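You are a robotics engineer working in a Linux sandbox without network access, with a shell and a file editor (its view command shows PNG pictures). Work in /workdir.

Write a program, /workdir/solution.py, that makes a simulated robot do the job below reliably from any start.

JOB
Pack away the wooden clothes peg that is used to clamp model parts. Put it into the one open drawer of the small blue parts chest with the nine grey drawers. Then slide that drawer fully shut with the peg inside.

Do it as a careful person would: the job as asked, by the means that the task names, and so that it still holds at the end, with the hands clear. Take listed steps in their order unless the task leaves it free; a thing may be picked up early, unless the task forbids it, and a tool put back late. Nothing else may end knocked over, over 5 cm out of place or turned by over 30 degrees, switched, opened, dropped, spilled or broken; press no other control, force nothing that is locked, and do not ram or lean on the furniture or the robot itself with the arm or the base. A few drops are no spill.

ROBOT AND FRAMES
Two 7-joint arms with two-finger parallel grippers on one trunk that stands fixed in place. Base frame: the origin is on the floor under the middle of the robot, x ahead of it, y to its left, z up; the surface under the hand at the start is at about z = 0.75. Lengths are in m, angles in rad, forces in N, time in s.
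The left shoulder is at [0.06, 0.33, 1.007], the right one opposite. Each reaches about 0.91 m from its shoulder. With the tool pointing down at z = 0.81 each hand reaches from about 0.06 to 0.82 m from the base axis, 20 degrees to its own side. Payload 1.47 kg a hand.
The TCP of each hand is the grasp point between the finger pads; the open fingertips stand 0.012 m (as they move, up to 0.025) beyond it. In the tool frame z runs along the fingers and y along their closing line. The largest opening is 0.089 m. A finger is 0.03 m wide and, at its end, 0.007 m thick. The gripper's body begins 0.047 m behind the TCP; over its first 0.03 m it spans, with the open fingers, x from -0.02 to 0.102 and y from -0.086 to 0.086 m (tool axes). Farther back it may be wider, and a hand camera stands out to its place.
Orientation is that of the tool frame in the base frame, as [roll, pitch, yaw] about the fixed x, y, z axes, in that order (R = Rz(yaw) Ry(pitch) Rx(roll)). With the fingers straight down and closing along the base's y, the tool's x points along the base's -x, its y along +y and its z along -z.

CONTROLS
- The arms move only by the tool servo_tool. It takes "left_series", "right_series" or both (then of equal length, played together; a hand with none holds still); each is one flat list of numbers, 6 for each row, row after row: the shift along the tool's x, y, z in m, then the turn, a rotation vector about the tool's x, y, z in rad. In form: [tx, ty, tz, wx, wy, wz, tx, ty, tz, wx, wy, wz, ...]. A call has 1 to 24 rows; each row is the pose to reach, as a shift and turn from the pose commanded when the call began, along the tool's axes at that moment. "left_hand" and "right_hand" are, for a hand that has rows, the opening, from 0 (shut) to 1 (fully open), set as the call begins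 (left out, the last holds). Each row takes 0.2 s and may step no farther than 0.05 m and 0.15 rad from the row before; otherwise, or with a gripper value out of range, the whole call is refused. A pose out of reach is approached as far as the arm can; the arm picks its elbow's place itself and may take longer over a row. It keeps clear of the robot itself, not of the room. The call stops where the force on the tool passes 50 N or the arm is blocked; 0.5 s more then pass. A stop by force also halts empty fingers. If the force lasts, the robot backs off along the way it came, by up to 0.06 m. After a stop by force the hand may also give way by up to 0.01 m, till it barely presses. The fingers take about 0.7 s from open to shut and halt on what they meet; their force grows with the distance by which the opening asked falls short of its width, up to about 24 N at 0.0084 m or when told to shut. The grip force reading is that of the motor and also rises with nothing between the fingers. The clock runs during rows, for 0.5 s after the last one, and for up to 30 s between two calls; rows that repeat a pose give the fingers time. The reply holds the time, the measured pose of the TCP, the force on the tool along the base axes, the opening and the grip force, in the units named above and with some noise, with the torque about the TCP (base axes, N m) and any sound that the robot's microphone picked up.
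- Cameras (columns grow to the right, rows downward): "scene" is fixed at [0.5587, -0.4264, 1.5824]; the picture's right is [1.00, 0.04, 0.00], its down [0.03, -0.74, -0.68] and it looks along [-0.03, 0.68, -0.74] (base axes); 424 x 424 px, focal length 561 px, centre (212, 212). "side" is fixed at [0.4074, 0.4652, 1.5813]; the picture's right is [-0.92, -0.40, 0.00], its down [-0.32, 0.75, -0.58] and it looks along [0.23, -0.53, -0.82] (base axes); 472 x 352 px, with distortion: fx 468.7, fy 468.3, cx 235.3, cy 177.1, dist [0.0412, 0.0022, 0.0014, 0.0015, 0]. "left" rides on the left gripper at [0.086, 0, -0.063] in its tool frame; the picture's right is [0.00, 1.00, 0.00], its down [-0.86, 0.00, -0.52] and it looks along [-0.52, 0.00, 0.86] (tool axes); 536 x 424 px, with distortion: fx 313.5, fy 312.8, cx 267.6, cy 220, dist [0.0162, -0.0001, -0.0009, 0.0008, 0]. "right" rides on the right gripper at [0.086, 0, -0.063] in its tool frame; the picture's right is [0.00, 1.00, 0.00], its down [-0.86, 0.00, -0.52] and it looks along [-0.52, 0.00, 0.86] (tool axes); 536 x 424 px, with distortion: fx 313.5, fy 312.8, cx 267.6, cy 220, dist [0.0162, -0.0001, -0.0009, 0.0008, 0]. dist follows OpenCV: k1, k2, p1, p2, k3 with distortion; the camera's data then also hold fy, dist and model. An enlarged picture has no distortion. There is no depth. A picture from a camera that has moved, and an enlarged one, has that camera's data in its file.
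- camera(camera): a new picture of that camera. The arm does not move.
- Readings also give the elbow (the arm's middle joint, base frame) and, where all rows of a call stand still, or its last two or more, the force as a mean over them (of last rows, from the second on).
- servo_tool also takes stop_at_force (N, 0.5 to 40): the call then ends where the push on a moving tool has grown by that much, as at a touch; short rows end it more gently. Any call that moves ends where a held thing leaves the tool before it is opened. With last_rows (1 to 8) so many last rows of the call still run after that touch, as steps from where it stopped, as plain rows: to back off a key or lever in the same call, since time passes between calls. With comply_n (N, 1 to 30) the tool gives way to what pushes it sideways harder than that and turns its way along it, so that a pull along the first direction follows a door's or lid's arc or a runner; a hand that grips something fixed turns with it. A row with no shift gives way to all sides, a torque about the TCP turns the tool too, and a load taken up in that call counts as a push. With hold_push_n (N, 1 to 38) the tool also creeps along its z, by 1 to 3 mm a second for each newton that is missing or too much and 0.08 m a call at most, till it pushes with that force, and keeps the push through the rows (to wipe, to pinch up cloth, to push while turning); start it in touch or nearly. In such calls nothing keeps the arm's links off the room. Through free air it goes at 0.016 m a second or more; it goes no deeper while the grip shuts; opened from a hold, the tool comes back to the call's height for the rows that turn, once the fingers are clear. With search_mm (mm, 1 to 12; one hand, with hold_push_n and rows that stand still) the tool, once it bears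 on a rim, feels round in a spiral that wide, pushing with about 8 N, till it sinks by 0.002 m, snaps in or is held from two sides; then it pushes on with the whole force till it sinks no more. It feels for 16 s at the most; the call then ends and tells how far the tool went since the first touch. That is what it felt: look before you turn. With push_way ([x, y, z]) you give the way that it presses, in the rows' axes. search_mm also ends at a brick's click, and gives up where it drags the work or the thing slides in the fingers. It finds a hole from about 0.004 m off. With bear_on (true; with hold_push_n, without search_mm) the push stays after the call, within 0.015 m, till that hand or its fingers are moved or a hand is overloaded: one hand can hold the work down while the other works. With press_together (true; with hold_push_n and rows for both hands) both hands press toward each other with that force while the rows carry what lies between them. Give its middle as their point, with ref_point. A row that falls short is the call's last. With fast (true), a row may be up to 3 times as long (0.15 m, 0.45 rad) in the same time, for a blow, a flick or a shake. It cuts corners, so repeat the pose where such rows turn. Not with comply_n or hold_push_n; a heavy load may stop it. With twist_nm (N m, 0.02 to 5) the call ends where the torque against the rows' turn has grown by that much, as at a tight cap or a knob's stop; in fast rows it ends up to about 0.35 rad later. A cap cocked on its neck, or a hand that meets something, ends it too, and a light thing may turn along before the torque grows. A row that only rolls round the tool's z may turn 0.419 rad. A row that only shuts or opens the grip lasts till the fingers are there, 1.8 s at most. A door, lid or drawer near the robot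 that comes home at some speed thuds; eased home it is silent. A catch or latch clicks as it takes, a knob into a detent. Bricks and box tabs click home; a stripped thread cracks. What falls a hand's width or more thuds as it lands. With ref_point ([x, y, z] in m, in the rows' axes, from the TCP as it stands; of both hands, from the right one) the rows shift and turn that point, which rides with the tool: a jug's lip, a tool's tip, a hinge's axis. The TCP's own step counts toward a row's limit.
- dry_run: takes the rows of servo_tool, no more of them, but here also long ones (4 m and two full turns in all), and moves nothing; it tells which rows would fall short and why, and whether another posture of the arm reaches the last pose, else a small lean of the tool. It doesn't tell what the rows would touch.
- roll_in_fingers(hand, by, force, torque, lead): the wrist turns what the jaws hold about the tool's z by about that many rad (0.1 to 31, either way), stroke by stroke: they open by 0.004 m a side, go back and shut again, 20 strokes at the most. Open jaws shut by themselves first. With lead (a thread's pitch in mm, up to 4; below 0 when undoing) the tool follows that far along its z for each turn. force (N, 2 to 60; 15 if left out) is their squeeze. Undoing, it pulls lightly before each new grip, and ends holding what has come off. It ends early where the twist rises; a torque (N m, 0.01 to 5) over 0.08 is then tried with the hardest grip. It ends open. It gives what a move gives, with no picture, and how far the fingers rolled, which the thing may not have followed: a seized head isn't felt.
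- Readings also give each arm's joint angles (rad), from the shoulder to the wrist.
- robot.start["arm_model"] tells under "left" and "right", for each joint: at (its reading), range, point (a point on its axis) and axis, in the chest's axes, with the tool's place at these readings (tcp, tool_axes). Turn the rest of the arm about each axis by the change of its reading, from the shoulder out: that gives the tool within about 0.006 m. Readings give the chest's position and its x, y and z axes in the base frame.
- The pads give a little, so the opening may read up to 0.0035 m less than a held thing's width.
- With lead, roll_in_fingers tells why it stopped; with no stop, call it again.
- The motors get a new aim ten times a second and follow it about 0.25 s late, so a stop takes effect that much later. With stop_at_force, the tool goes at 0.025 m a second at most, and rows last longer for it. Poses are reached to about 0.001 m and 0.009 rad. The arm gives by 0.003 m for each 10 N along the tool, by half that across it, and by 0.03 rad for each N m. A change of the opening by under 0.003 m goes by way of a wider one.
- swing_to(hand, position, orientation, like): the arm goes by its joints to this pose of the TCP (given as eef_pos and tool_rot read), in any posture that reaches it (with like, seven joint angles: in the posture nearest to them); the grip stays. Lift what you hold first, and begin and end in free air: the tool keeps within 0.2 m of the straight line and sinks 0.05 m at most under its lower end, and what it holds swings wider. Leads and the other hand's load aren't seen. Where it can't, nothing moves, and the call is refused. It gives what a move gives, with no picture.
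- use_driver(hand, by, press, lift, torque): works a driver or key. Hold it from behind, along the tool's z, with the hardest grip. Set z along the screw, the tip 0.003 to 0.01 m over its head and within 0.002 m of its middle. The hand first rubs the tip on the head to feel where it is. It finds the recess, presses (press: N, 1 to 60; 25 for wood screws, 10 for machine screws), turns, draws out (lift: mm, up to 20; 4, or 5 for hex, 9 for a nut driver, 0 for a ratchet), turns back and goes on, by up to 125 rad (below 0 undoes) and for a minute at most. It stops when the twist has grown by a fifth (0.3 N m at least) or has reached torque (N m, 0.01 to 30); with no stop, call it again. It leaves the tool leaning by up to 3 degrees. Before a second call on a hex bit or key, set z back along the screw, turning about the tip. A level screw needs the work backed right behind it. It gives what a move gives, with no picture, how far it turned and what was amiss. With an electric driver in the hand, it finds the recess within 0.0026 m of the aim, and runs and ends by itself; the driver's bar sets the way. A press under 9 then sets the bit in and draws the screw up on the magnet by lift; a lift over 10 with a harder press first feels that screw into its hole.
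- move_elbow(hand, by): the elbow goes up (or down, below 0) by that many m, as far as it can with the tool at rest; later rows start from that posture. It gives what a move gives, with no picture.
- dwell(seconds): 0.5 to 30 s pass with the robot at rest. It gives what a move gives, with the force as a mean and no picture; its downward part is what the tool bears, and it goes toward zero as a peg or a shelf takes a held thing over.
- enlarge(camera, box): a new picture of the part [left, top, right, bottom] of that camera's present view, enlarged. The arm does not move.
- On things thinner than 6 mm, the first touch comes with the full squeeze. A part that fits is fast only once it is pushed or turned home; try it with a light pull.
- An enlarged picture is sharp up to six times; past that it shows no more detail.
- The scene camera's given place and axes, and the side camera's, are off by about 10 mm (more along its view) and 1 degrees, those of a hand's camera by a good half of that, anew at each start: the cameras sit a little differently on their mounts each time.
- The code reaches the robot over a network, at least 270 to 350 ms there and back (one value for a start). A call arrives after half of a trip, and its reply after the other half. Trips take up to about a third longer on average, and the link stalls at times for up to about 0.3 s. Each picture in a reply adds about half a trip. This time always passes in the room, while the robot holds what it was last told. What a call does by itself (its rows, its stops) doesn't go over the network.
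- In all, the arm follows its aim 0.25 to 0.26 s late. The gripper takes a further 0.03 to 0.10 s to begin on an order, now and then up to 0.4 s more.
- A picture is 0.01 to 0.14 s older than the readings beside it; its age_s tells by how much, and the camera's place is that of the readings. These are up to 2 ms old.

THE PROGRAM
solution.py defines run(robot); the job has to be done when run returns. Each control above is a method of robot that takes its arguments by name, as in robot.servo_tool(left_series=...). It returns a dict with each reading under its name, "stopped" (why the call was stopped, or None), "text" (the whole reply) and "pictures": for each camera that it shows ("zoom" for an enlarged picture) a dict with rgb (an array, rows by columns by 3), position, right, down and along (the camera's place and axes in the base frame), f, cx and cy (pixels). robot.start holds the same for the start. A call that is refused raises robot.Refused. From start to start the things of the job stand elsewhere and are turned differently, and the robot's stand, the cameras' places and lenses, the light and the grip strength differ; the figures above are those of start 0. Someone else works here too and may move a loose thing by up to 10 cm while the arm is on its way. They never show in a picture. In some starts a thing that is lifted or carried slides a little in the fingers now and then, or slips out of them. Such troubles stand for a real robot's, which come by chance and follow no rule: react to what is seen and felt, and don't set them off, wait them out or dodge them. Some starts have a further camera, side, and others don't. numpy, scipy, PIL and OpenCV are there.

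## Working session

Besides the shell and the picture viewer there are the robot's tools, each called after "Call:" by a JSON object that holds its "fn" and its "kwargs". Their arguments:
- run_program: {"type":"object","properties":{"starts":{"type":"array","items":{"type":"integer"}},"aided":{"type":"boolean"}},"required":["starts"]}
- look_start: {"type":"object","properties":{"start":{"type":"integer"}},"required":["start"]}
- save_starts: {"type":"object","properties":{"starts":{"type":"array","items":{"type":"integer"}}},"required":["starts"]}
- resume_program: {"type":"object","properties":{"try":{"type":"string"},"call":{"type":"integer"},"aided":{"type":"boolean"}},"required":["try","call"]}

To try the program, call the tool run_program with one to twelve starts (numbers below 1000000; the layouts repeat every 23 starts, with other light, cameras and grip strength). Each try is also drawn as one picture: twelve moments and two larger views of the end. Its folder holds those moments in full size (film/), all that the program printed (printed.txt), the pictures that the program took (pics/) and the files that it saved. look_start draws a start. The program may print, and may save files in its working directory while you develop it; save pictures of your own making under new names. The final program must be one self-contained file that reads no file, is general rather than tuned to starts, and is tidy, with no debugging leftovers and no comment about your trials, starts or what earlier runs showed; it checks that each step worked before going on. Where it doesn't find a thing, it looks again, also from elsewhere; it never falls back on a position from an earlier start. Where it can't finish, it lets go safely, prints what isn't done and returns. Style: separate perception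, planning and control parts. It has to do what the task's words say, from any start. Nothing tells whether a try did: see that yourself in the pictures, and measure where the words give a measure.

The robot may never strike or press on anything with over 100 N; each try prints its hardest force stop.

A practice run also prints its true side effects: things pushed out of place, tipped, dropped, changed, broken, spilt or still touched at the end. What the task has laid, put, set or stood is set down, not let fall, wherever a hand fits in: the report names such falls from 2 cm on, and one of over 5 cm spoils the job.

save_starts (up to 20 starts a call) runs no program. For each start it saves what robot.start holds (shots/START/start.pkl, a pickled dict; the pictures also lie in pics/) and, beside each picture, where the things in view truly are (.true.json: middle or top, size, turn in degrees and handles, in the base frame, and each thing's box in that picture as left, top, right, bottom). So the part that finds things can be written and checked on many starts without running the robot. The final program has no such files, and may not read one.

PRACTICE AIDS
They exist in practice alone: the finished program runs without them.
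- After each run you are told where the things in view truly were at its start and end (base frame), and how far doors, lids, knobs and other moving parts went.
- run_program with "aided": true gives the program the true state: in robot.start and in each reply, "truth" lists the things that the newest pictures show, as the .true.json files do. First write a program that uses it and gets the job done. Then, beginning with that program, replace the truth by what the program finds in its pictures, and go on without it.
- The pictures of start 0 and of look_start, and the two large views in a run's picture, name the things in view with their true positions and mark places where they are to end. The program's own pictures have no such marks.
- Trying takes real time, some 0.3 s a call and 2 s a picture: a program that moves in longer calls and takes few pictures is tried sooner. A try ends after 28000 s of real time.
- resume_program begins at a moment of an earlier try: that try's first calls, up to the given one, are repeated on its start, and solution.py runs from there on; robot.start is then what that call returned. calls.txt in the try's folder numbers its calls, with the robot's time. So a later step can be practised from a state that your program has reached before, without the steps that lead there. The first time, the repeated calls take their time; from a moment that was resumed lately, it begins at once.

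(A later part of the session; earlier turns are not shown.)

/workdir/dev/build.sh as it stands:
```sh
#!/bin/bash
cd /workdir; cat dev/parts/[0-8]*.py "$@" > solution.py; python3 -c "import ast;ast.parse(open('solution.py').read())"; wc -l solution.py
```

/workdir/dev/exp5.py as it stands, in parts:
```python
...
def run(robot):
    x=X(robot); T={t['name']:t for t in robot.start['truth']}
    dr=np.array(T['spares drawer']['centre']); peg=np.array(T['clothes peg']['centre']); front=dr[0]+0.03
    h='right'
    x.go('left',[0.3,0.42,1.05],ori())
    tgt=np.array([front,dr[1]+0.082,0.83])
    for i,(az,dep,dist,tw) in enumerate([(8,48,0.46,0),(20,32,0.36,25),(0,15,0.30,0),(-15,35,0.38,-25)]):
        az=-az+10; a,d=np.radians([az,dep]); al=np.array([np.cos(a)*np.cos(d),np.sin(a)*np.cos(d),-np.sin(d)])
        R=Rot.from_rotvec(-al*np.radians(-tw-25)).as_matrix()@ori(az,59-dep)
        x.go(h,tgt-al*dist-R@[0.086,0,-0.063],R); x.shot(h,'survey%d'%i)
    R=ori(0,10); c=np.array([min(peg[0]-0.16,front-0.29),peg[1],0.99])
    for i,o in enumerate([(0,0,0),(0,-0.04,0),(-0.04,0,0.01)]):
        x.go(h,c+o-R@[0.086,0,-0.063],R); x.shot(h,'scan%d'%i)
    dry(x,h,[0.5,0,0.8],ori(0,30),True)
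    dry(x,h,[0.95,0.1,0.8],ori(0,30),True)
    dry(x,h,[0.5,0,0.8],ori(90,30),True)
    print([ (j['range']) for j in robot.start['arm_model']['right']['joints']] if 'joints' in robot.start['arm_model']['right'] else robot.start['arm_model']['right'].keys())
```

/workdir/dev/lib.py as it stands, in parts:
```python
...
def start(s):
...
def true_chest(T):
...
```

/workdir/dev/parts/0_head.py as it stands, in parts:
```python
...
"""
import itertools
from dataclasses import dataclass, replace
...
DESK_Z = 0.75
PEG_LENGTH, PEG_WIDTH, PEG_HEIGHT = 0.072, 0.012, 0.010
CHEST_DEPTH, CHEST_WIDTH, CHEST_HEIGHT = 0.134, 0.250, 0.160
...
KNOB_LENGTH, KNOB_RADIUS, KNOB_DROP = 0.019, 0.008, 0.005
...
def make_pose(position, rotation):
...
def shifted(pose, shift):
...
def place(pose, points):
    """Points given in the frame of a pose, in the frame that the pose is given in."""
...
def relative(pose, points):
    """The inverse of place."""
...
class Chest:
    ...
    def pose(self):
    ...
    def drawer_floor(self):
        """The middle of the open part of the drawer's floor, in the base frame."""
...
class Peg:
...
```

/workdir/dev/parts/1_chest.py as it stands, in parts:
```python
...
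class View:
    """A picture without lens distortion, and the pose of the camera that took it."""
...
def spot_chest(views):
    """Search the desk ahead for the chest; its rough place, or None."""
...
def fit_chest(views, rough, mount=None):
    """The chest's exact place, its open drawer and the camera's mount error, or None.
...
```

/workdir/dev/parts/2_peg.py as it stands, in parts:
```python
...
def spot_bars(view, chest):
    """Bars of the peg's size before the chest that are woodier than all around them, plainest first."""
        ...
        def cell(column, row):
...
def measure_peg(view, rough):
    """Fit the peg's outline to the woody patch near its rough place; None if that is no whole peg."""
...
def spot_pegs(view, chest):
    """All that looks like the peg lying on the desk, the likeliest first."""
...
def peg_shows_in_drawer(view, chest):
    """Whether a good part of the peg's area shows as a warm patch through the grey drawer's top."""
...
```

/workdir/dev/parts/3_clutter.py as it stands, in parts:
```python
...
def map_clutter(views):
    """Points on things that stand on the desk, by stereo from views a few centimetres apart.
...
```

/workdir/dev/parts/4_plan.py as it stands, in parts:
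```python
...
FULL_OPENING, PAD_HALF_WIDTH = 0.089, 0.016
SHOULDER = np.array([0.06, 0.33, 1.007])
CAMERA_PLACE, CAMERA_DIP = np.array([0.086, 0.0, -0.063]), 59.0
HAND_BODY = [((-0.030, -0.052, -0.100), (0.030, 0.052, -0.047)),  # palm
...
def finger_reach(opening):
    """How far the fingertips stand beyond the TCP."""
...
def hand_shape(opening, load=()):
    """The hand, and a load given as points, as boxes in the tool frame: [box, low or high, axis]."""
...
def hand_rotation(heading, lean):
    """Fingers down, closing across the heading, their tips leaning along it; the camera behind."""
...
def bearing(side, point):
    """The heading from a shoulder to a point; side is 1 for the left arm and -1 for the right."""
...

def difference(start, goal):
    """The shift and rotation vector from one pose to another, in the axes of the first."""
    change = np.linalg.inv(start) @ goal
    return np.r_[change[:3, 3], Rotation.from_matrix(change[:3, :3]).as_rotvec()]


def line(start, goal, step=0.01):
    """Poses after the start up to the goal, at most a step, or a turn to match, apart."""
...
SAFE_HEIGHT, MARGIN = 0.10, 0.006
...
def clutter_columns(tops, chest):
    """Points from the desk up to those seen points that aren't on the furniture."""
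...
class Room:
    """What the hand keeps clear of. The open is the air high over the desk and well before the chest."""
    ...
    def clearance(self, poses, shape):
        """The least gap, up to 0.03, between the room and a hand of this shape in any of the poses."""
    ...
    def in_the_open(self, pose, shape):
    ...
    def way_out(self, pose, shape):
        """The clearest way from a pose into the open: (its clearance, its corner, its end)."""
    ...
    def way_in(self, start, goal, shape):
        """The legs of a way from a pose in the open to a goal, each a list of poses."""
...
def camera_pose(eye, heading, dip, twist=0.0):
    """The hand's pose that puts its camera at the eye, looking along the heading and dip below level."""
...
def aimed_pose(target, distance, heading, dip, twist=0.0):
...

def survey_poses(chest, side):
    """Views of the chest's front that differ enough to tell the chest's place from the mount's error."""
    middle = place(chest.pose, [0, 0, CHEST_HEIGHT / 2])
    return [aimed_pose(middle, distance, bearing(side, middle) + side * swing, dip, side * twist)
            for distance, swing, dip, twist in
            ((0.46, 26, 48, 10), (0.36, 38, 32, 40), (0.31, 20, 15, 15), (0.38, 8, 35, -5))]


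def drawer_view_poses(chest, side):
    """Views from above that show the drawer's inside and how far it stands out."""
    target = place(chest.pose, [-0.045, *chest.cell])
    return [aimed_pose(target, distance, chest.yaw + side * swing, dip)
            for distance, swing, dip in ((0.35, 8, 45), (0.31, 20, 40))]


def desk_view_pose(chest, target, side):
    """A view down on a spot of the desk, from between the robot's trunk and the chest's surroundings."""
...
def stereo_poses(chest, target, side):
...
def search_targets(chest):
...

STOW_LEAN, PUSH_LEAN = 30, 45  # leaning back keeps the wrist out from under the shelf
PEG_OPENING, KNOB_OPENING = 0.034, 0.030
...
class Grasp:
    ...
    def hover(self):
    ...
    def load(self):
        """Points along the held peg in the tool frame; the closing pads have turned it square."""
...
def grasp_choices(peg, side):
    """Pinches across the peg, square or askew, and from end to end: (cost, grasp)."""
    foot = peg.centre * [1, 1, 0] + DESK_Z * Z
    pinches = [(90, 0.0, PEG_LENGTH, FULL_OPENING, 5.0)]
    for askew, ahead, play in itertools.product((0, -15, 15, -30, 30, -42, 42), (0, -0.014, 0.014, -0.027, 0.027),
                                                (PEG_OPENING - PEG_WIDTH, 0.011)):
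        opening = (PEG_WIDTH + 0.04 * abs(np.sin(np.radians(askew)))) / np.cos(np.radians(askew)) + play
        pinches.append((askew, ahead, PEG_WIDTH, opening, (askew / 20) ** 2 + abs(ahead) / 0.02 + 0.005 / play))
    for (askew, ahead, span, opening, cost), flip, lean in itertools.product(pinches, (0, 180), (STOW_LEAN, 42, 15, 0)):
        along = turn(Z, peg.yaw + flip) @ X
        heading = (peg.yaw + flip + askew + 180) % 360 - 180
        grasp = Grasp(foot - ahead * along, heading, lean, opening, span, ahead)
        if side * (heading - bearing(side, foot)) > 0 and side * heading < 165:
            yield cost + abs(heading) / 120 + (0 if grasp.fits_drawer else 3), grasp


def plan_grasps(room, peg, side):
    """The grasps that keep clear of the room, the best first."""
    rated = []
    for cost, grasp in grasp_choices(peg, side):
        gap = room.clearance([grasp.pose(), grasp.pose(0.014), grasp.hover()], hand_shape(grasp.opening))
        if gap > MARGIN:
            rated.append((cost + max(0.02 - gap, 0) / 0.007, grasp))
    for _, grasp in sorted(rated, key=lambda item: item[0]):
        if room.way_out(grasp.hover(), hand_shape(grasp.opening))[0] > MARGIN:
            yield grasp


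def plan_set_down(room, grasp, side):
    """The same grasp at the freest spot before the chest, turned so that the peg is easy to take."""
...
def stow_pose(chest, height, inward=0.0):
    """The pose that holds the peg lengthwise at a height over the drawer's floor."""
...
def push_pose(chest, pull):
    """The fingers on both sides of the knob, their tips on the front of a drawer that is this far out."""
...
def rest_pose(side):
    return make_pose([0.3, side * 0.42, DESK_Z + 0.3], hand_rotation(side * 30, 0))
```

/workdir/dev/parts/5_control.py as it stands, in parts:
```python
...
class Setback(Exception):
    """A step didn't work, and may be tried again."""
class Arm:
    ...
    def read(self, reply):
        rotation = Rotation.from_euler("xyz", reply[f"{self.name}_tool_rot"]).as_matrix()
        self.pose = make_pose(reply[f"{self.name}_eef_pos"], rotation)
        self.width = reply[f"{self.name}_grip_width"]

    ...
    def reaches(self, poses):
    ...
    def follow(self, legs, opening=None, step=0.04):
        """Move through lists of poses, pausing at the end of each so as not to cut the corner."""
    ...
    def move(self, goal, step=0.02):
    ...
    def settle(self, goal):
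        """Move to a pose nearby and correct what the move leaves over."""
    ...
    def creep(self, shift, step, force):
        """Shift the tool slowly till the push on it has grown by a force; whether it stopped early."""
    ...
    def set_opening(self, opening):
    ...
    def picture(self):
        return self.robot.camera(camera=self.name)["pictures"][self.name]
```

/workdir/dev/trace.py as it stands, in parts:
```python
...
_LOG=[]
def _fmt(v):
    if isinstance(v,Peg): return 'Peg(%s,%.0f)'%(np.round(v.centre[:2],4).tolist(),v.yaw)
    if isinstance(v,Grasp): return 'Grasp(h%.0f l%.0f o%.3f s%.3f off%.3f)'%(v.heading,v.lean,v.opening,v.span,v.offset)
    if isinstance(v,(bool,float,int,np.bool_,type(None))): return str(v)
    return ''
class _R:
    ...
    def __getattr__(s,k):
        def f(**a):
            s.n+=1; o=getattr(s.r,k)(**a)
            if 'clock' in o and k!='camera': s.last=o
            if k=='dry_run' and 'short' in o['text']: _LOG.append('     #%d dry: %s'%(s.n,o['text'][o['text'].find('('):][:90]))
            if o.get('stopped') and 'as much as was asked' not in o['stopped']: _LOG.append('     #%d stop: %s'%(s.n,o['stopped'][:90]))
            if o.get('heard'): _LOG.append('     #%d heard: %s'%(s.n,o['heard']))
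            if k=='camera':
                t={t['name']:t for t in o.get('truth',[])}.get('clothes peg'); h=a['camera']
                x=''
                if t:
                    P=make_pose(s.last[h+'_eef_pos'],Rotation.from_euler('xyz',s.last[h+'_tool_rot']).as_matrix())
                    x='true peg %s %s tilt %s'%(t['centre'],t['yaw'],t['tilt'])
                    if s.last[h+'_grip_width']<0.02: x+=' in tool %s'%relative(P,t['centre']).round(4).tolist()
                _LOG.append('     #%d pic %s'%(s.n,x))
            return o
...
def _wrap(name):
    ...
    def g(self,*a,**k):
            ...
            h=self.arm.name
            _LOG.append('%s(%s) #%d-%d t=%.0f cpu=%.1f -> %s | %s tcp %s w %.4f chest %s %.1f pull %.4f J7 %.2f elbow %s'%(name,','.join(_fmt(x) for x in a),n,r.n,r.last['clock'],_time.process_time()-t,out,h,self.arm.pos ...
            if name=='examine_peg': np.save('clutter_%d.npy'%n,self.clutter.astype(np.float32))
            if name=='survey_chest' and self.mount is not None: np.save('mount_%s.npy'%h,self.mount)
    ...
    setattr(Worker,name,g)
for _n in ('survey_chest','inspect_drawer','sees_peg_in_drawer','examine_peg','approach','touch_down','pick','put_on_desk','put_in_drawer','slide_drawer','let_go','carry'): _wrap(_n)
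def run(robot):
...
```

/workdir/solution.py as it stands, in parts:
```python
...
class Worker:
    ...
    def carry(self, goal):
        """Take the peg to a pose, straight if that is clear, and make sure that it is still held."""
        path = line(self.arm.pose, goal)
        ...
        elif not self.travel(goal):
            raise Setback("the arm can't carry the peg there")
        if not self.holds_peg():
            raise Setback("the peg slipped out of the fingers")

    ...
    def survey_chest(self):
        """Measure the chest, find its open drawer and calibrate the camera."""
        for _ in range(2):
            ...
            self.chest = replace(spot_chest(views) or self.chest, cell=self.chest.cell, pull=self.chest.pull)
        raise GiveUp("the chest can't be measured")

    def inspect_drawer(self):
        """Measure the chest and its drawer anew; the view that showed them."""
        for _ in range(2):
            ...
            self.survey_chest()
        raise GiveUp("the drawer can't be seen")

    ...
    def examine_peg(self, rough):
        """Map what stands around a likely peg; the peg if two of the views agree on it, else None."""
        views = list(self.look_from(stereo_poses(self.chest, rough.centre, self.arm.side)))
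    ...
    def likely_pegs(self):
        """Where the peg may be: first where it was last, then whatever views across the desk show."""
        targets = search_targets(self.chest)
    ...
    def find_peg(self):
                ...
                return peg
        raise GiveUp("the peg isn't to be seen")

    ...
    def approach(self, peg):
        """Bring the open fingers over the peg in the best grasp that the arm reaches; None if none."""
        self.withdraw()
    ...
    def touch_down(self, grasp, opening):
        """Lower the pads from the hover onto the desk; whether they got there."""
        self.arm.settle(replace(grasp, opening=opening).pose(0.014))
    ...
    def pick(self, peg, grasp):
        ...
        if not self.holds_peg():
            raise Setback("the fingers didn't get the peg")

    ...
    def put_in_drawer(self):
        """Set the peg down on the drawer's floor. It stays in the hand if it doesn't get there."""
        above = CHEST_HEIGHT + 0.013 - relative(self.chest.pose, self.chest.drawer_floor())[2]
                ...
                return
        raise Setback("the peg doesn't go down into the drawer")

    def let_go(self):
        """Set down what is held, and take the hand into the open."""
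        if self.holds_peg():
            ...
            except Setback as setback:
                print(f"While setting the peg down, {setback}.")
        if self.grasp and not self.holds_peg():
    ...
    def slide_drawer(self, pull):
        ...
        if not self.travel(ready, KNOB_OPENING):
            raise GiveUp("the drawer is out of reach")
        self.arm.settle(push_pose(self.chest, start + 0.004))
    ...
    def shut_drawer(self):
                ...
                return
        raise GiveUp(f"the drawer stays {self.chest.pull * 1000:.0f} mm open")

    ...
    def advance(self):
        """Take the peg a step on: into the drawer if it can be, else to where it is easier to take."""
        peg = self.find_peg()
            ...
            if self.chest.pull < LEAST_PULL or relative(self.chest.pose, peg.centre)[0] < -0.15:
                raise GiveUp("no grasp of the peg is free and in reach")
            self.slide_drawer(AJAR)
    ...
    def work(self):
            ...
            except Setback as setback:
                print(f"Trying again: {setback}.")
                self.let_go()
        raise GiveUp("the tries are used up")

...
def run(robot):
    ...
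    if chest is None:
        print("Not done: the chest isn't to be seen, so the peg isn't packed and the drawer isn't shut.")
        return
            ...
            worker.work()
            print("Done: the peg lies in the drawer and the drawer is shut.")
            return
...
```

View /workdir/runs/010_start22/film.png

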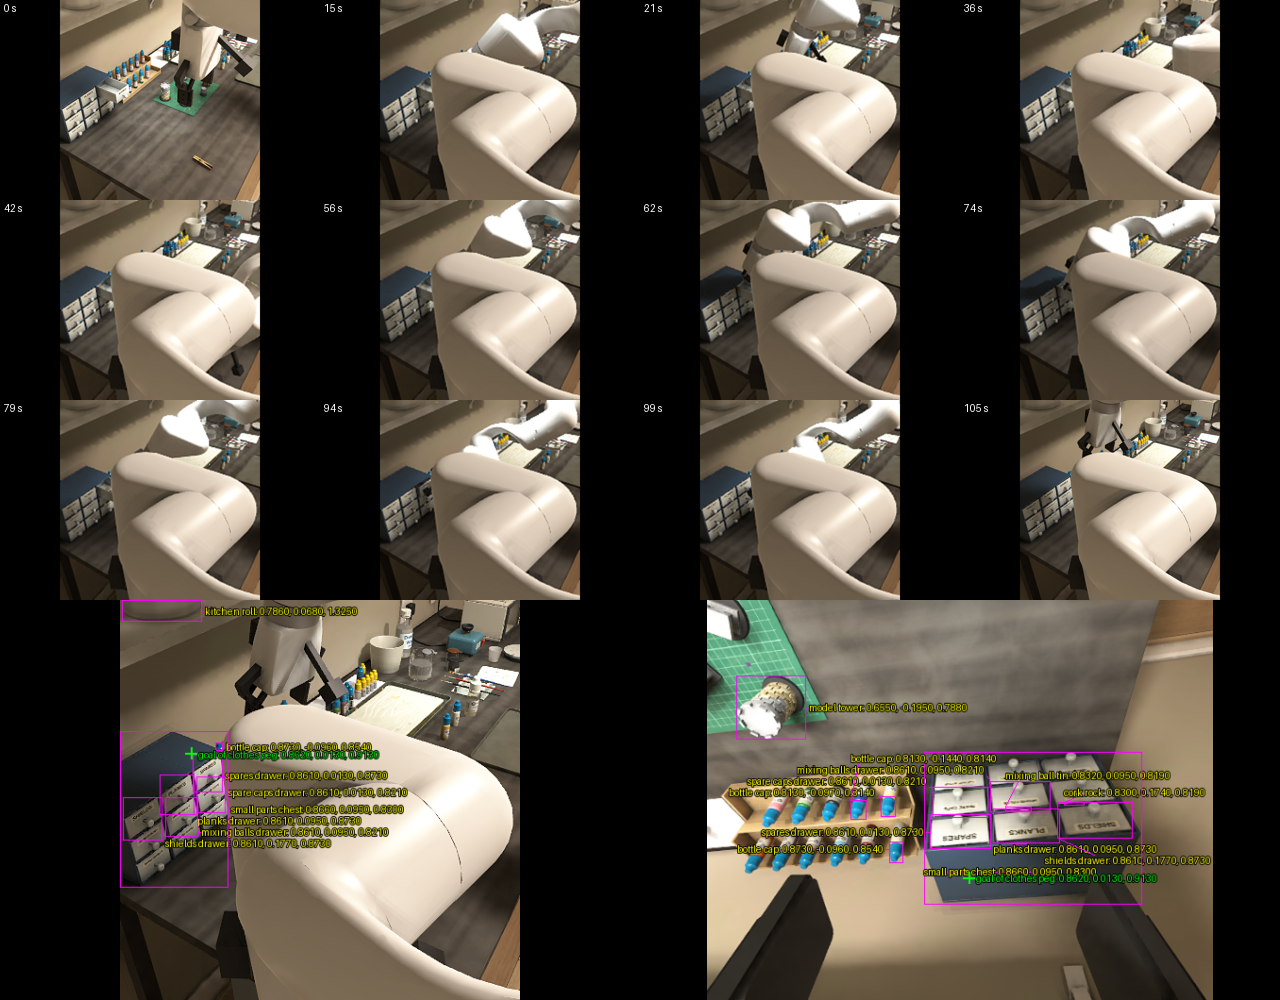

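```bash
cd /workdir; for s in 2 5 6 8 11 14 16 19; do echo "== $s"; cat runs/007_start$s/*.txt | grep -h "creep\|end x\|shut t\| out t" | tail -5 | cut -c1-130; done
```

```text
== 2
    out t 59.5 [0.804, -0.035, 0.868] 0.0 0 in tool [0.0455 0.0021 0.0747] w 0.0222 0.1
   creep [ 0.086  -0.0005  0.001 ]  [-0.4, -0.7, 0.3] []
   creep [ 0.0174 -0.0005  0.0008]  [0.1, 0.3, 0.0] ['heard']
   end x [ 0.0915 -0.0003  0.0008]
    shut t 77.9 [0.893, -0.035, 0.868] 0.0 0 in tool [-0.1384  0.0022  0.1626] w 0.03 0.1
== 5
    out t 56.2 [0.755, 0.064, 0.868] -180.0 0 in tool [0.0436 0.0019 0.0732] w 0.0223 0.1
   creep [ 0.0867  0.0041 -0.0027]  [0.3, 0.0, -0.7] []
   creep [0.0162 0.     0.0019] stopped in row 18  [0.0, -0.7, 0.2] ['heard']
   end x [ 0.0924  0.001  -0.0004]
    shut t 73.6 [0.846, 0.063, 0.868] -179.0 0 in tool [-0.1407  0.0018  0.1656] w 0.0303 0.0
== 6
    out t 56.9 [0.756, 0.013, 0.868] -180.0 0 in tool [0.0429 0.0005 0.0757] w 0.0223 0.0
   creep [0.0845 0.0015 0.0003]  [0.0, 0.4, -0.6] []
   creep [ 0.0177 -0.0006  0.    ] stopped in row 18  [-0.3, 0.5, 0.4] []
   end x [ 0.0923  0.0005 -0.0007]
    shut t 74.5 [0.847, 0.013, 0.868] -180.0 0 in tool [-0.1415 -0.0014  0.1661] w 0.0298 0.1
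== 8
    out t 56.9 [0.756, 0.013, 0.868] 180.0 0 in tool [ 0.043  -0.0001  0.0755] w 0.0222 0.1
   creep [0.0869 0.0008 0.0001]  [-0.7, 0.7, -0.9] []
   creep [ 0.0163 -0.001  -0.0001] stopped in row 18  [-0.7, -0.6, 0.4] ['heard']
   end x [0.0919 0.0006 0.0002]
    shut t 74.7 [0.846, 0.013, 0.868] 180.0 0 in tool [-0.1406  0.0007  0.1653] w 0.0297 0.0
== 11
    out t 58.4 [0.756, 0.014, 0.868] 0.0 0 in tool [0.0423 0.0011 0.0752] w 0.0219 0.0
   creep [ 0.0848 -0.0006 -0.0002]  [-0.6, -0.2, -0.7] []
   creep [0.0169 0.0009 0.0011] stopped in row 18  [-0.1, 0.2, -0.1] []
   end x [0.0918 0.0003 0.0013]
    shut t 76.1 [0.845, 0.014, 0.868] 0.0 0 in tool [-0.14    0.0013  0.1652] w 0.0299 0.0
== 14
    out t 78.9 [0.756, 0.063, 0.868] 0.0 0 in tool [ 0.043  -0.0011  0.0745] w 0.0219 0.1
   creep [ 0.087  -0.0005 -0.0011]  [-0.3, 0.1, -0.2] []
   creep [ 0.0157 -0.0012  0.0001] stopped in row 18  [-0.2, -0.4, -0.3] []
   end x [ 0.0924 -0.0029  0.0001]
    shut t 96.5 [0.846, 0.063, 0.868] 0.0 0 in tool [-0.1411  0.0007  0.1665] w 0.0298 0.1
== 16
    out t 58.5 [0.757, 0.015, 0.868] 0.0 0 in tool [0.0422 0.0018 0.0763] w 0.0218 0.1
   creep [ 0.0825  0.0017 -0.0004]  [0.3, 0.3, 0.5] []
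   creep [ 0.0174 -0.0007  0.0005]  [0.2, -0.5, -0.1] []
   end x [0.0917 0.0002 0.0011]
    shut t 76.2 [0.847, 0.015, 0.868] 0.0 0 in tool [-0.1411  0.0012  0.1644] w 0.0298 0.0
== 19
    out t 57.8 [0.757, 0.013, 0.868] 180.0 0 in tool [0.0413 0.     0.0759] w 0.0221 0.1
   creep [ 0.0849  0.0013 -0.0001]  [-0.6, -0.8, 0.2] []
   creep [ 0.0174 -0.0011 -0.0006] stopped in row 18  [-0.5, -0.3, -0.1] ['heard']
   end x [ 0.0921 -0.0002 -0.0009]
    shut t 75.8 [0.847, 0.013, 0.868] 180.0 0 in tool [-0.1404  0.0009  0.1651] w 0.0301 0.1
```

```bash
cd /workdir; cat > dev/t.py <<'E'
from lib import *
def stretch(side,pose):
    v=place(pose,-0.247*Z)-SHOULDER*[1,side,1]; a=v@pose[:3,2]
    return np.hypot(a,np.sqrt(v@v-a*a)-0.076)
for s in (0,1,2,7,10):
    d,T=start(s); tc=true_chest(T); tc=replace(tc,origin=tc.origin+[0.002,0,0])
    print(s,tc.origin[:2]-[0,0.082],*[ (side,np.round([stretch(side,p) for p in (stow_pose(tc,0.06),stow_pose(tc,0),push_pose(tc,-0.004),*drawer_view_poses(tc,side),*survey_poses(tc,side))],3)) for side in (1,-1)],sep='\n   ')
from scipy.spatial.transform import Rotation as R
print(stretch(-1,make_pose([0.95,0.1,0.8],hand_rotation(0,30))))
d,T=start(0)
for h,side in (('left',1),('right',-1)):
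    m=d['arm_model'][h]; P=np.array(m['point']); print(np.linalg.norm(P[5]-P[1]), stretch(side,make_pose(d[h+'_eef_pos'],R.from_euler('xyz',d[h+'_tool_rot']).as_matrix())), d[h+'_joint angles'][3], np.array(m['axis'])[[2,3,4]])
E
python3 dev/t.py
```

```text
0
   [0.801 0.063]
   (1, array([0.58 , 0.57 , 0.545, 0.584, 0.586, 0.566, 0.413, 0.359, 0.449]))
   (-1, array([0.641, 0.631, 0.607, 0.649, 0.659, 0.662, 0.521, 0.473, 0.553]))
1
   [0.801 0.013]
   (1, array([0.602, 0.592, 0.568, 0.608, 0.613, 0.577, 0.426, 0.372, 0.461]))
   (-1, array([0.615, 0.605, 0.58 , 0.621, 0.628, 0.64 , 0.497, 0.448, 0.529]))
2
   [ 0.851 -0.037]
   (1, array([0.669, 0.66 , 0.636, 0.669, 0.677, 0.629, 0.484, 0.434, 0.517]))
   (-1, array([0.635, 0.626, 0.602, 0.633, 0.636, 0.658, 0.517, 0.468, 0.549]))
7
   [0.851 0.013]
   (1, array([0.646, 0.637, 0.612, 0.644, 0.649, 0.616, 0.47 , 0.419, 0.503]))
   (-1, array([0.657, 0.648, 0.624, 0.657, 0.663, 0.677, 0.538, 0.491, 0.57 ]))
10
   [ 0.801 -0.037]
   (1, array([0.627, 0.617, 0.593, 0.634, 0.642, 0.59 , 0.441, 0.388, 0.475]))
   (-1, array([0.591, 0.581, 0.556, 0.596, 0.599, 0.62 , 0.475, 0.424, 0.508]))
0.8109169923579724
0.4517075270570549 0.45017854568794524 2.009 [[ 0.1735 -0.4566 -0.8726]
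 [ 0.6803  0.6962 -0.2291]
 [-0.7185  0.6952 -0.0213]]
0.475025083548227 0.4752168552569231 1.904 [[-0.1908 -0.259   0.9469]
 [-0.6266  0.7747  0.0856]
 [ 0.7765  0.6299 -0.0174]]
```

```bash
cd /workdir; python3 - <<'E'
p='/workdir/dev/parts/4_plan.py'; s=open(p).read()
def rep(a,b):
    global s
    assert s.count(a)==1,a
    s=s.replace(a,b)
rep('''SHOULDER = np.array([0.06, 0.33, 1.007])
''','''SHOULDER, ARM_SPAN = np.array([0.06, 0.33, 1.007]), 0.642
WRIST_BEHIND, WRIST_ASIDE = 0.247, 0.076
''')
rep('''def difference(start, goal):''','''def within_span(side, pose):
    """Whether the wrist is near enough to the shoulder in this pose of the hand."""
    shoulder = relative(pose, SHOULDER * [1, side, 1])
    return np.hypot(np.linalg.norm(shoulder[:2]) - WRIST_ASIDE, shoulder[2] + WRIST_BEHIND) < ARM_SPAN


def difference(start, goal):''')
rep("((0.46, 26, 48, 10),","((0.43, 18, 45, 10),")
rep('''    target = place(chest.pose, [-0.045, *chest.cell])
    return [aimed_pose(target, distance, chest.yaw + side * swing, dip)
            for distance, swing, dip in ((0.35, 8, 45), (0.31, 20, 40))]
''','''    y, z = chest.cell
    return [camera_pose(place(chest.pose, [-back, y + side * aside, z + up]), chest.yaw + side * 3, dip)
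            for back, aside, up, dip in ((0.285, 0.035, 0.23, 43), (0.265, 0.0, 0.17, 36))]
''')
rep("STOW_LEAN, PUSH_LEAN = 30, 45","STOW_LEAN, PUSH_LEAN = 35, 45")
rep("(STOW_LEAN, 42, 15, 0)","(STOW_LEAN, 42, 18, 0)")
rep('''        if side * (heading - bearing(side, foot)) > 0 and side * heading < 165:''','''        if side * bearing(side, foot) < side * heading < 165 and within_span(side, grasp.pose()):''')
rep('''    """The grasps that keep clear of the room, the best first."""''','''    """The grasps that keep clear of the room, the best first: (cost, grasp)."""''')
rep('''    for _, grasp in sorted(rated, key=lambda item: item[0]):
        if room.way_out(grasp.hover(), hand_shape(grasp.opening))[0] > MARGIN:
            yield grasp
''','''    for cost, grasp in sorted(rated, key=lambda item: item[0]):
        if room.way_out(grasp.hover(), hand_shape(grasp.opening))[0] > MARGIN:
            yield cost, grasp


def reaches_drawer(chest, side):
    return chest.cell is None or within_span(side, stow_pose(chest, 0.06))


def arm_cost(room, peg, side):
    """How awkward it is for this arm to take the peg to the drawer."""
    cost, _ = next(plan_grasps(room, peg, side), (np.inf, None))
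    return cost + (0 if reaches_drawer(room.chest, side) else 6)
''')
rep('''make_pose([0.3, side * 0.42, DESK_Z + 0.3], hand_rotation(side * 30, 0))''','''make_pose([0.24, side * 0.48, DESK_Z + 0.28], hand_rotation(side * 50, 0))''')
open(p,'w').write(s)
E
cat > dev/parts/6_job.py <<'E'
# ======================================================================================
# The job
# ======================================================================================

TRIES = 14
TOUCH = 2.5  # N; the chest is light and slides at about twice this
SHUT_GAP, AJAR_PULL, LEAST_PULL, OPEN_PULL = 0.002, 0.02, 0.083, 0.089
CHANGE_COST = 2.5


class GiveUp(Exception):
    """The job can't be finished."""


class Job:
    def __init__(self, robot):
        self.robot = robot
        self.arms = [Arm(robot, "left"), Arm(robot, "right")]
        self.arm = None  # the one at work; the other rests
        self.mount = None  # the mount error of its camera
        self.stuck = set()  # arms that found no way to the peg where it lies
        self.chest = None
        self.clutter = np.empty((0, 3))
        self.last_peg = None  # where the peg was last seen or let go
        self.doubted_peg = None
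        self.grasp = None  # while the peg is in the hand
        self.maybe_in_drawer = False
        self.in_drawer = False

    # ---- Moving ----

    @property
    def room(self):
        return Room(self.chest, self.clutter)

    def shape(self, opening=None):
        return hand_shape(opening or self.arm.width, self.grasp.load() if self.grasp else ())

    def withdraw(self):
        _, corner, end = self.room.way_out(self.arm.pose, self.shape())
        if np.linalg.norm(end[:3, 3] - self.arm.pose[:3, 3]) > 0.005:
            self.arm.follow([[corner], [end]], step=0.02)

    def travel(self, goal, opening=None, beyond=()):
        """Go to a pose by way of the open, where alone the fingers change.

        False, with the hand in the open, if that pose or one of those beyond it is out of reach."""
        self.withdraw()
        legs = self.room.way_in(self.arm.pose, goal, self.shape(opening))
        if not self.arm.reaches([*itertools.chain(*legs), *beyond]):
            return False
        self.arm.follow(legs, opening, step=0.025 if self.grasp else 0.04)
        return True

    def carry(self, goal):
        """Take the peg to a pose, straight if that is clear, and make sure that it is still held."""
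        path = line(self.arm.pose, goal)
        if self.room.clearance(path, self.shape()) > 0.01 and self.arm.reaches(path):
            self.arm.move(goal, step=0.025)
        elif not self.travel(goal):
            raise Setback("the arm can't carry the peg there")
        if not self.holds_peg():
            raise Setback("the peg slipped out of the fingers")

    def holds_peg(self):
        return self.grasp is not None and abs(self.arm.width - self.grasp.span) < 0.006

    def take_arm(self, arm):
        if self.arm:
            self.withdraw()
        for other in self.arms:
            if other is not arm:
                other.move(rest_pose(other.side), step=0.04)
        self.arm = arm
        self.survey_chest()

    # ---- Looking ----

    def look(self):
        return View(self.arm.picture(), self.mount)

    def look_from(self, poses):
        """A view from each of the poses that the arm reaches, taken only when it is asked for."""
        opening = None if self.grasp else FULL_OPENING
        for pose in poses:
            if self.travel(self.room.in_the_open(pose, self.shape(opening)), opening):
                yield self.look()

    def look_around(self):
        """Find the chest and, if it shows, the peg roughly, and set the better placed arm to work."""
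        views = [View(self.robot.start["pictures"][arm.name]) for arm in self.arms]
        self.chest = spot_chest(views)
        for heading, arm in itertools.product((0, 25), self.arms):
            if self.chest is None:
                arm.move(overview_pose(arm.side, heading), step=0.04)
                self.chest = spot_chest([View(arm.picture())])
        if self.chest is None:
            raise GiveUp("the chest isn't to be seen")
        self.last_peg = next((peg for view in views for peg in spot_pegs(view, self.chest)), None)
        self.take_arm(min(self.arms, key=lambda arm: arm_cost(self.room, self.last_peg, arm.side) if self.last_peg
                          else -arm.side * self.chest.origin[1]))

    def survey_chest(self):
        """Measure the chest, find its open drawer and calibrate the camera."""
        self.mount = np.zeros(6)
        for _ in range(3):
            views = list(self.look_from(survey_poses(self.chest, self.arm.side)))
            fit = len(views) >= 3 and fit_chest(views, self.chest)
            if fit:
                self.chest, self.mount = fit
                return
            rough = spot_chest(views) or self.chest
            self.chest = replace(self.chest, origin=rough.origin, yaw=rough.yaw)
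        raise GiveUp("the chest can't be measured")

    def inspect_drawer(self):
        """Measure the chest and its drawer anew; the view that showed them."""
        for _ in range(2):
            for view in self.look_from(drawer_view_poses(self.chest, self.arm.side)):
                fit = fit_chest([view], self.chest, self.mount)
                if fit:
                    self.chest = fit[0]
                    return view
            self.survey_chest()
        raise GiveUp("the drawer can't be seen")

    def sees_peg_in_drawer(self):
        if peg_shows_in_drawer(self.inspect_drawer(), self.chest):
            return True
        others = self.look_from(drawer_view_poses(self.chest, self.arm.side)[1:])
        return any(peg_shows_in_drawer(view, self.chest) for view in others)

    def examine(self, rough):
        """Map what stands around a likely peg; the peg if two of the views agree on it, else None."""
        views = list(self.look_from(stereo_poses(self.chest, rough.centre, self.arm.side)))
        if len(views) < 2:
            return None
        self.clutter = clutter_columns(map_clutter(views), self.chest)
        bars = [bar for bar in spot_bars(views[-1], self.chest) if bar.distance(rough) < 0.13]
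        for bar in sorted(bars, key=rough.distance):
            pegs = [peg for peg in (measure_peg(view, bar) for view in views) if peg]
            for one, other in itertools.combinations(pegs, 2):
                if one.distance(other) < 0.003:
                    return Peg((one.centre + other.centre) / 2, (one.yaw + other.yaw) / 2)
        return None

    def likely_pegs(self):
        """Where the peg may be: first where it was last, then whatever views across the desk show."""
        targets = search_targets(self.chest)
        if self.last_peg:
            yield self.last_peg
            targets.sort(key=lambda target: np.linalg.norm(target - self.last_peg.centre))
        for view in self.look_from([desk_view_pose(self.chest, target, self.arm.side) for target in targets]):
            yield from spot_pegs(view, self.chest)[:2]

    def find_peg(self):
        for rough in self.likely_pegs():
            peg = self.examine(rough)
            if peg:
                if self.last_peg and peg.distance(self.last_peg) > 0.01:
                    self.stuck.clear()
                self.last_peg = peg
                return peg
        raise GiveUp("the peg isn't to be seen")

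    # ---- The peg ----

    def approach(self, peg):
        """Bring the open fingers over the peg in the best grasp that the arm reaches; None if none."""
        for _, grasp in itertools.islice(plan_grasps(self.room, peg, self.arm.side), 30):
            if self.travel(grasp.hover(), grasp.opening, [grasp.pose(-0.003)]):
                return grasp
        return None

    def touch_down(self, grasp):
        """Lower the pads from the hover onto the desk; whether they got there."""
        self.arm.settle(grasp.pose(0.014))
        return self.arm.creep(-0.02 * Z, 0.001, TOUCH) and self.arm.pose[2, 3] < grasp.pose(0.005)[2, 3]

    def pick(self, peg, grasp):
        seen = measure_peg(self.look(), peg)
        checked_twice = self.doubted_peg and self.doubted_peg.distance(peg) < 0.004
        if not (seen and seen.distance(peg) < 0.008) and not checked_twice:
            self.doubted_peg = peg
            raise Setback("the peg no longer shows where it was")
        if self.touch_down(grasp):
            growth = finger_reach(grasp.span) - finger_reach(grasp.opening)
            self.arm.move(shifted(self.arm.pose, (0.001 + growth * np.cos(np.radians(grasp.lean))) * Z))
            self.arm.set_opening(0.0)
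            self.grasp = grasp
            if not self.holds_peg():
                self.arm.set_opening(grasp.opening)
                self.grasp = None
        self.arm.move(grasp.hover(), step=0.01)
        if not self.holds_peg():
            raise Setback("the fingers didn't get the peg")

    def put_on_desk(self):
        down = plan_set_down(self.room, self.grasp, self.arm.side)
        self.carry(down.hover())
        self.touch_down(replace(down, opening=down.span))
        self.arm.set_opening(down.opening)
        self.grasp = None
        self.last_peg = Peg(down.spot + PEG_HEIGHT / 2 * Z, down.heading)
        self.stuck.clear()
        self.arm.move(down.hover(), step=0.01)

    def put_in_drawer(self):
        """Set the peg down on the drawer's floor. It stays in the hand if it doesn't get there."""
        above = CHEST_HEIGHT + 0.014 - relative(self.chest.pose, self.chest.drawer_floor())[2]
        self.carry(self.room.in_the_open(stow_pose(self.chest, above), self.shape()))
        fit = fit_chest([self.look()], self.chest, self.mount)
        if not fit or np.linalg.norm(fit[0].drawer_floor() - self.chest.drawer_floor()) > 0.004:
            self.inspect_drawer()
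        self.maybe_in_drawer = True
        for inward in (0.0, -0.007, 0.007):
            self.carry(stow_pose(self.chest, above, inward))
            self.arm.settle(stow_pose(self.chest, above - 0.006, inward))
            if not self.arm.creep((0.014 - above) * Z, 0.002, TOUCH):
                self.arm.creep(-0.013 * Z, 0.001, TOUCH)
            if self.arm.pose[2, 3] < stow_pose(self.chest, 0.012)[2, 3] or not self.holds_peg():
                self.arm.set_opening(PEG_WIDTH + 0.010)
                self.grasp = None
            self.arm.move(stow_pose(self.chest, above, inward), step=0.01)
            if self.grasp is None:
                self.last_peg = Peg(place(self.chest.pose, [-0.1, self.chest.cell[0], PEG_HEIGHT / 2]), 0.0)
                return
        raise Setback("the peg doesn't go down into the drawer")

    def let_go(self):
        """Set down what is held, and take the hand into the open."""
        try:
            if self.holds_peg():
                self.put_on_desk()
        except Setback as setback:
            print(f"While setting the peg down, {setback}.")
        if self.grasp and not self.holds_peg():
            self.grasp = None
            self.last_peg = Peg(np.r_[self.arm.pose[:2, 3], DESK_Z + PEG_HEIGHT / 2], 0.0)
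        self.withdraw()

    # ---- The drawer ----

    def slide_drawer(self, pull):
        """Push the drawer in, or draw it out by its knob, to this pull, and measure where it ends."""
        inward, start = self.chest.inward, self.chest.pull
        if not self.travel(push_pose(self.chest, start + 0.03), KNOB_OPENING, [push_pose(self.chest, pull)]):
            raise GiveUp("the drawer is out of reach")
        self.chest = replace(self.chest, pull=max(start, pull))
        self.arm.settle(push_pose(self.chest, start + 0.005))
        if pull > start:
            self.arm.set_opening(2 * KNOB_RADIUS - 0.006)
            self.arm.creep((start - pull) * inward, 0.002, 2 * TOUCH)
            self.arm.set_opening(KNOB_OPENING)
        else:
            self.arm.creep((start + 0.005 - max(pull, min(start, 0.008))) * inward, 0.004, 1.2 * TOUCH)
            if pull == 0:
                self.arm.creep(0.012 * inward, 0.0005, 0.8 * TOUCH)
        self.arm.move(push_pose(self.chest, self.chest.pull + 0.035))
        self.inspect_drawer()

    def shut_drawer(self):
        for _ in range(3):
            self.slide_drawer(0.0)
            if self.chest.pull <= SHUT_GAP:
                return
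        raise GiveUp(f"the drawer stays {self.chest.pull * 1000:.0f} mm open")

    # ---- All of it ----

    def advance(self):
        """Take the peg a step on: into the drawer if it can be, else to where it is easier to take."""
        peg = self.find_peg()
        by_chest, drawer_open = relative(self.chest.pose, peg.centre)[0] > -0.18, self.chest.pull >= LEAST_PULL
        if not drawer_open and not by_chest:
            return self.slide_drawer(OPEN_PULL)
        costs = {arm: np.inf if arm in self.stuck else arm_cost(self.room, peg, arm.side) + CHANGE_COST * (arm != self.arm)
                 for arm in self.arms}
        best = min(costs, key=costs.get)
        if costs[best] == np.inf:
            if not (drawer_open and by_chest):
                raise GiveUp("no grasp of the peg is free and in reach")
            self.stuck.clear()
            return self.slide_drawer(AJAR_PULL)
        if best is not self.arm:
            return self.take_arm(best)
        grasp = self.approach(peg)
        if grasp is None:
            return self.stuck.add(self.arm)
        self.pick(peg, grasp)
        if grasp.fits_drawer and drawer_open and reaches_drawer(self.chest, self.arm.side):
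            return self.put_in_drawer()
        return self.put_on_desk()

    def work(self):
        self.look_around()
        for _ in range(TRIES):
            try:
                if self.maybe_in_drawer:
                    self.in_drawer, self.maybe_in_drawer = self.sees_peg_in_drawer(), False
                if self.in_drawer:
                    return self.shut_drawer()
                self.advance()
            except Setback as setback:
                print(f"Trying again: {setback}.")
                self.let_go()
        raise GiveUp("the tries are used up")


def run(robot):
    job = Job(robot)
    try:
        job.work()
        print("Done: the peg lies in the drawer and the drawer is shut.")
    except (GiveUp, Setback, robot.Refused) as reason:
        left = "the drawer isn't shut" if job.in_drawer else "the peg isn't in the drawer and the drawer isn't shut"
        print(f"Not done: {left}, as {reason}.")
        if job.arm:
            with contextlib.suppress(Setback, robot.Refused):
                job.let_go()
E
python3 - <<'E'
p='/workdir/dev/parts/4_plan.py'; s=open(p).read()
s=s.replace('''def survey_poses(''','''def overview_pose(side, heading):
    return camera_pose(np.array([0.3, side * 0.17, DESK_Z + 0.35]), side * heading, 38)


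def survey_poses(''')
open(p,'w').write(s)
p='/workdir/dev/parts/0_head.py'; s=open(p).read()
s=s.replace("import itertools","import contextlib\nimport itertools"); open(p,'w').write(s)
p='/workdir/dev/trace.py'; s=open(p).read()
s=s.replace("Worker","Job").replace("examine_peg","examine").replace("'let_go','carry')","'let_go')").replace("if isinstance(v,(bool,float,int,np.bool_,type(None))): return str(v)","if isinstance(v,(bool,float,int,np.bool_)): return str(v)")
s=s.replace("""_LOG.append('%s(%s) #%d-%d t=%.0f cpu=%.1f -> %s | %s tcp %s w %.4f chest %s %.1f pull %.4f J7 %.2f elbow %s'%(name,','.join(_fmt(x) for x in a),n,r.n,r.last['clock'],_time.process_time()-t,out,h,self.arm.pose[:3,3].round(4).tolist(),self.arm.width,self.chest.origin.round(4).tolist(),self.chest.yaw,self.chest.pull,r.last[h+'_joint angles'][6],r.last[h+'_elbow']))""",
"""x=''
            if name in('survey_chest','inspect_drawer'): x='chest %s %.1f pull %.4f'%(self.chest.origin.round(4).tolist(),self.chest.yaw,self.chest.pull)
            if name in('approach','touch_down','pick','let_go','put_in_drawer'): x='tcp %s w %.4f J7 %.2f elz %.2f'%(self.arm.pose[:3,3].round(4).tolist(),self.arm.width,r.last[h+'_joint angles'][6],r.last[h+'_elbow'][2])
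            _LOG.append('%s(%s) #%d-%d t=%.0f -> %s | %s %s'%(name,','.join(_fmt(x) for x in a) if name in('examine','slide_drawer') else '',n,r.n,r.last['clock'],out[:60],h[0],x))""")
s=s.replace("""            if k=='camera':""","""            if 'stop_at_force' in a:
                h='left' if 'left_series' in a else 'right'
                _LOG.append('     #%d creep %s to %s'%(s.n,'STOP' if o['stopped'] else 'free',o[h+'_eef_pos']))
            if k=='camera':""")
open(p,'w').write(s)
E
cat > dev/tr.sh <<'E'
#!/bin/bash
# compact trace of run folders
for d in "$@"; do echo "=== $d"; uniq -f1 $d/trace.txt | grep -v "pic $" | cut -c1-170; done
E
chmod +x dev/tr.sh; dev/build.sh dev/trace.py
```

```text
1175 solution.py
```

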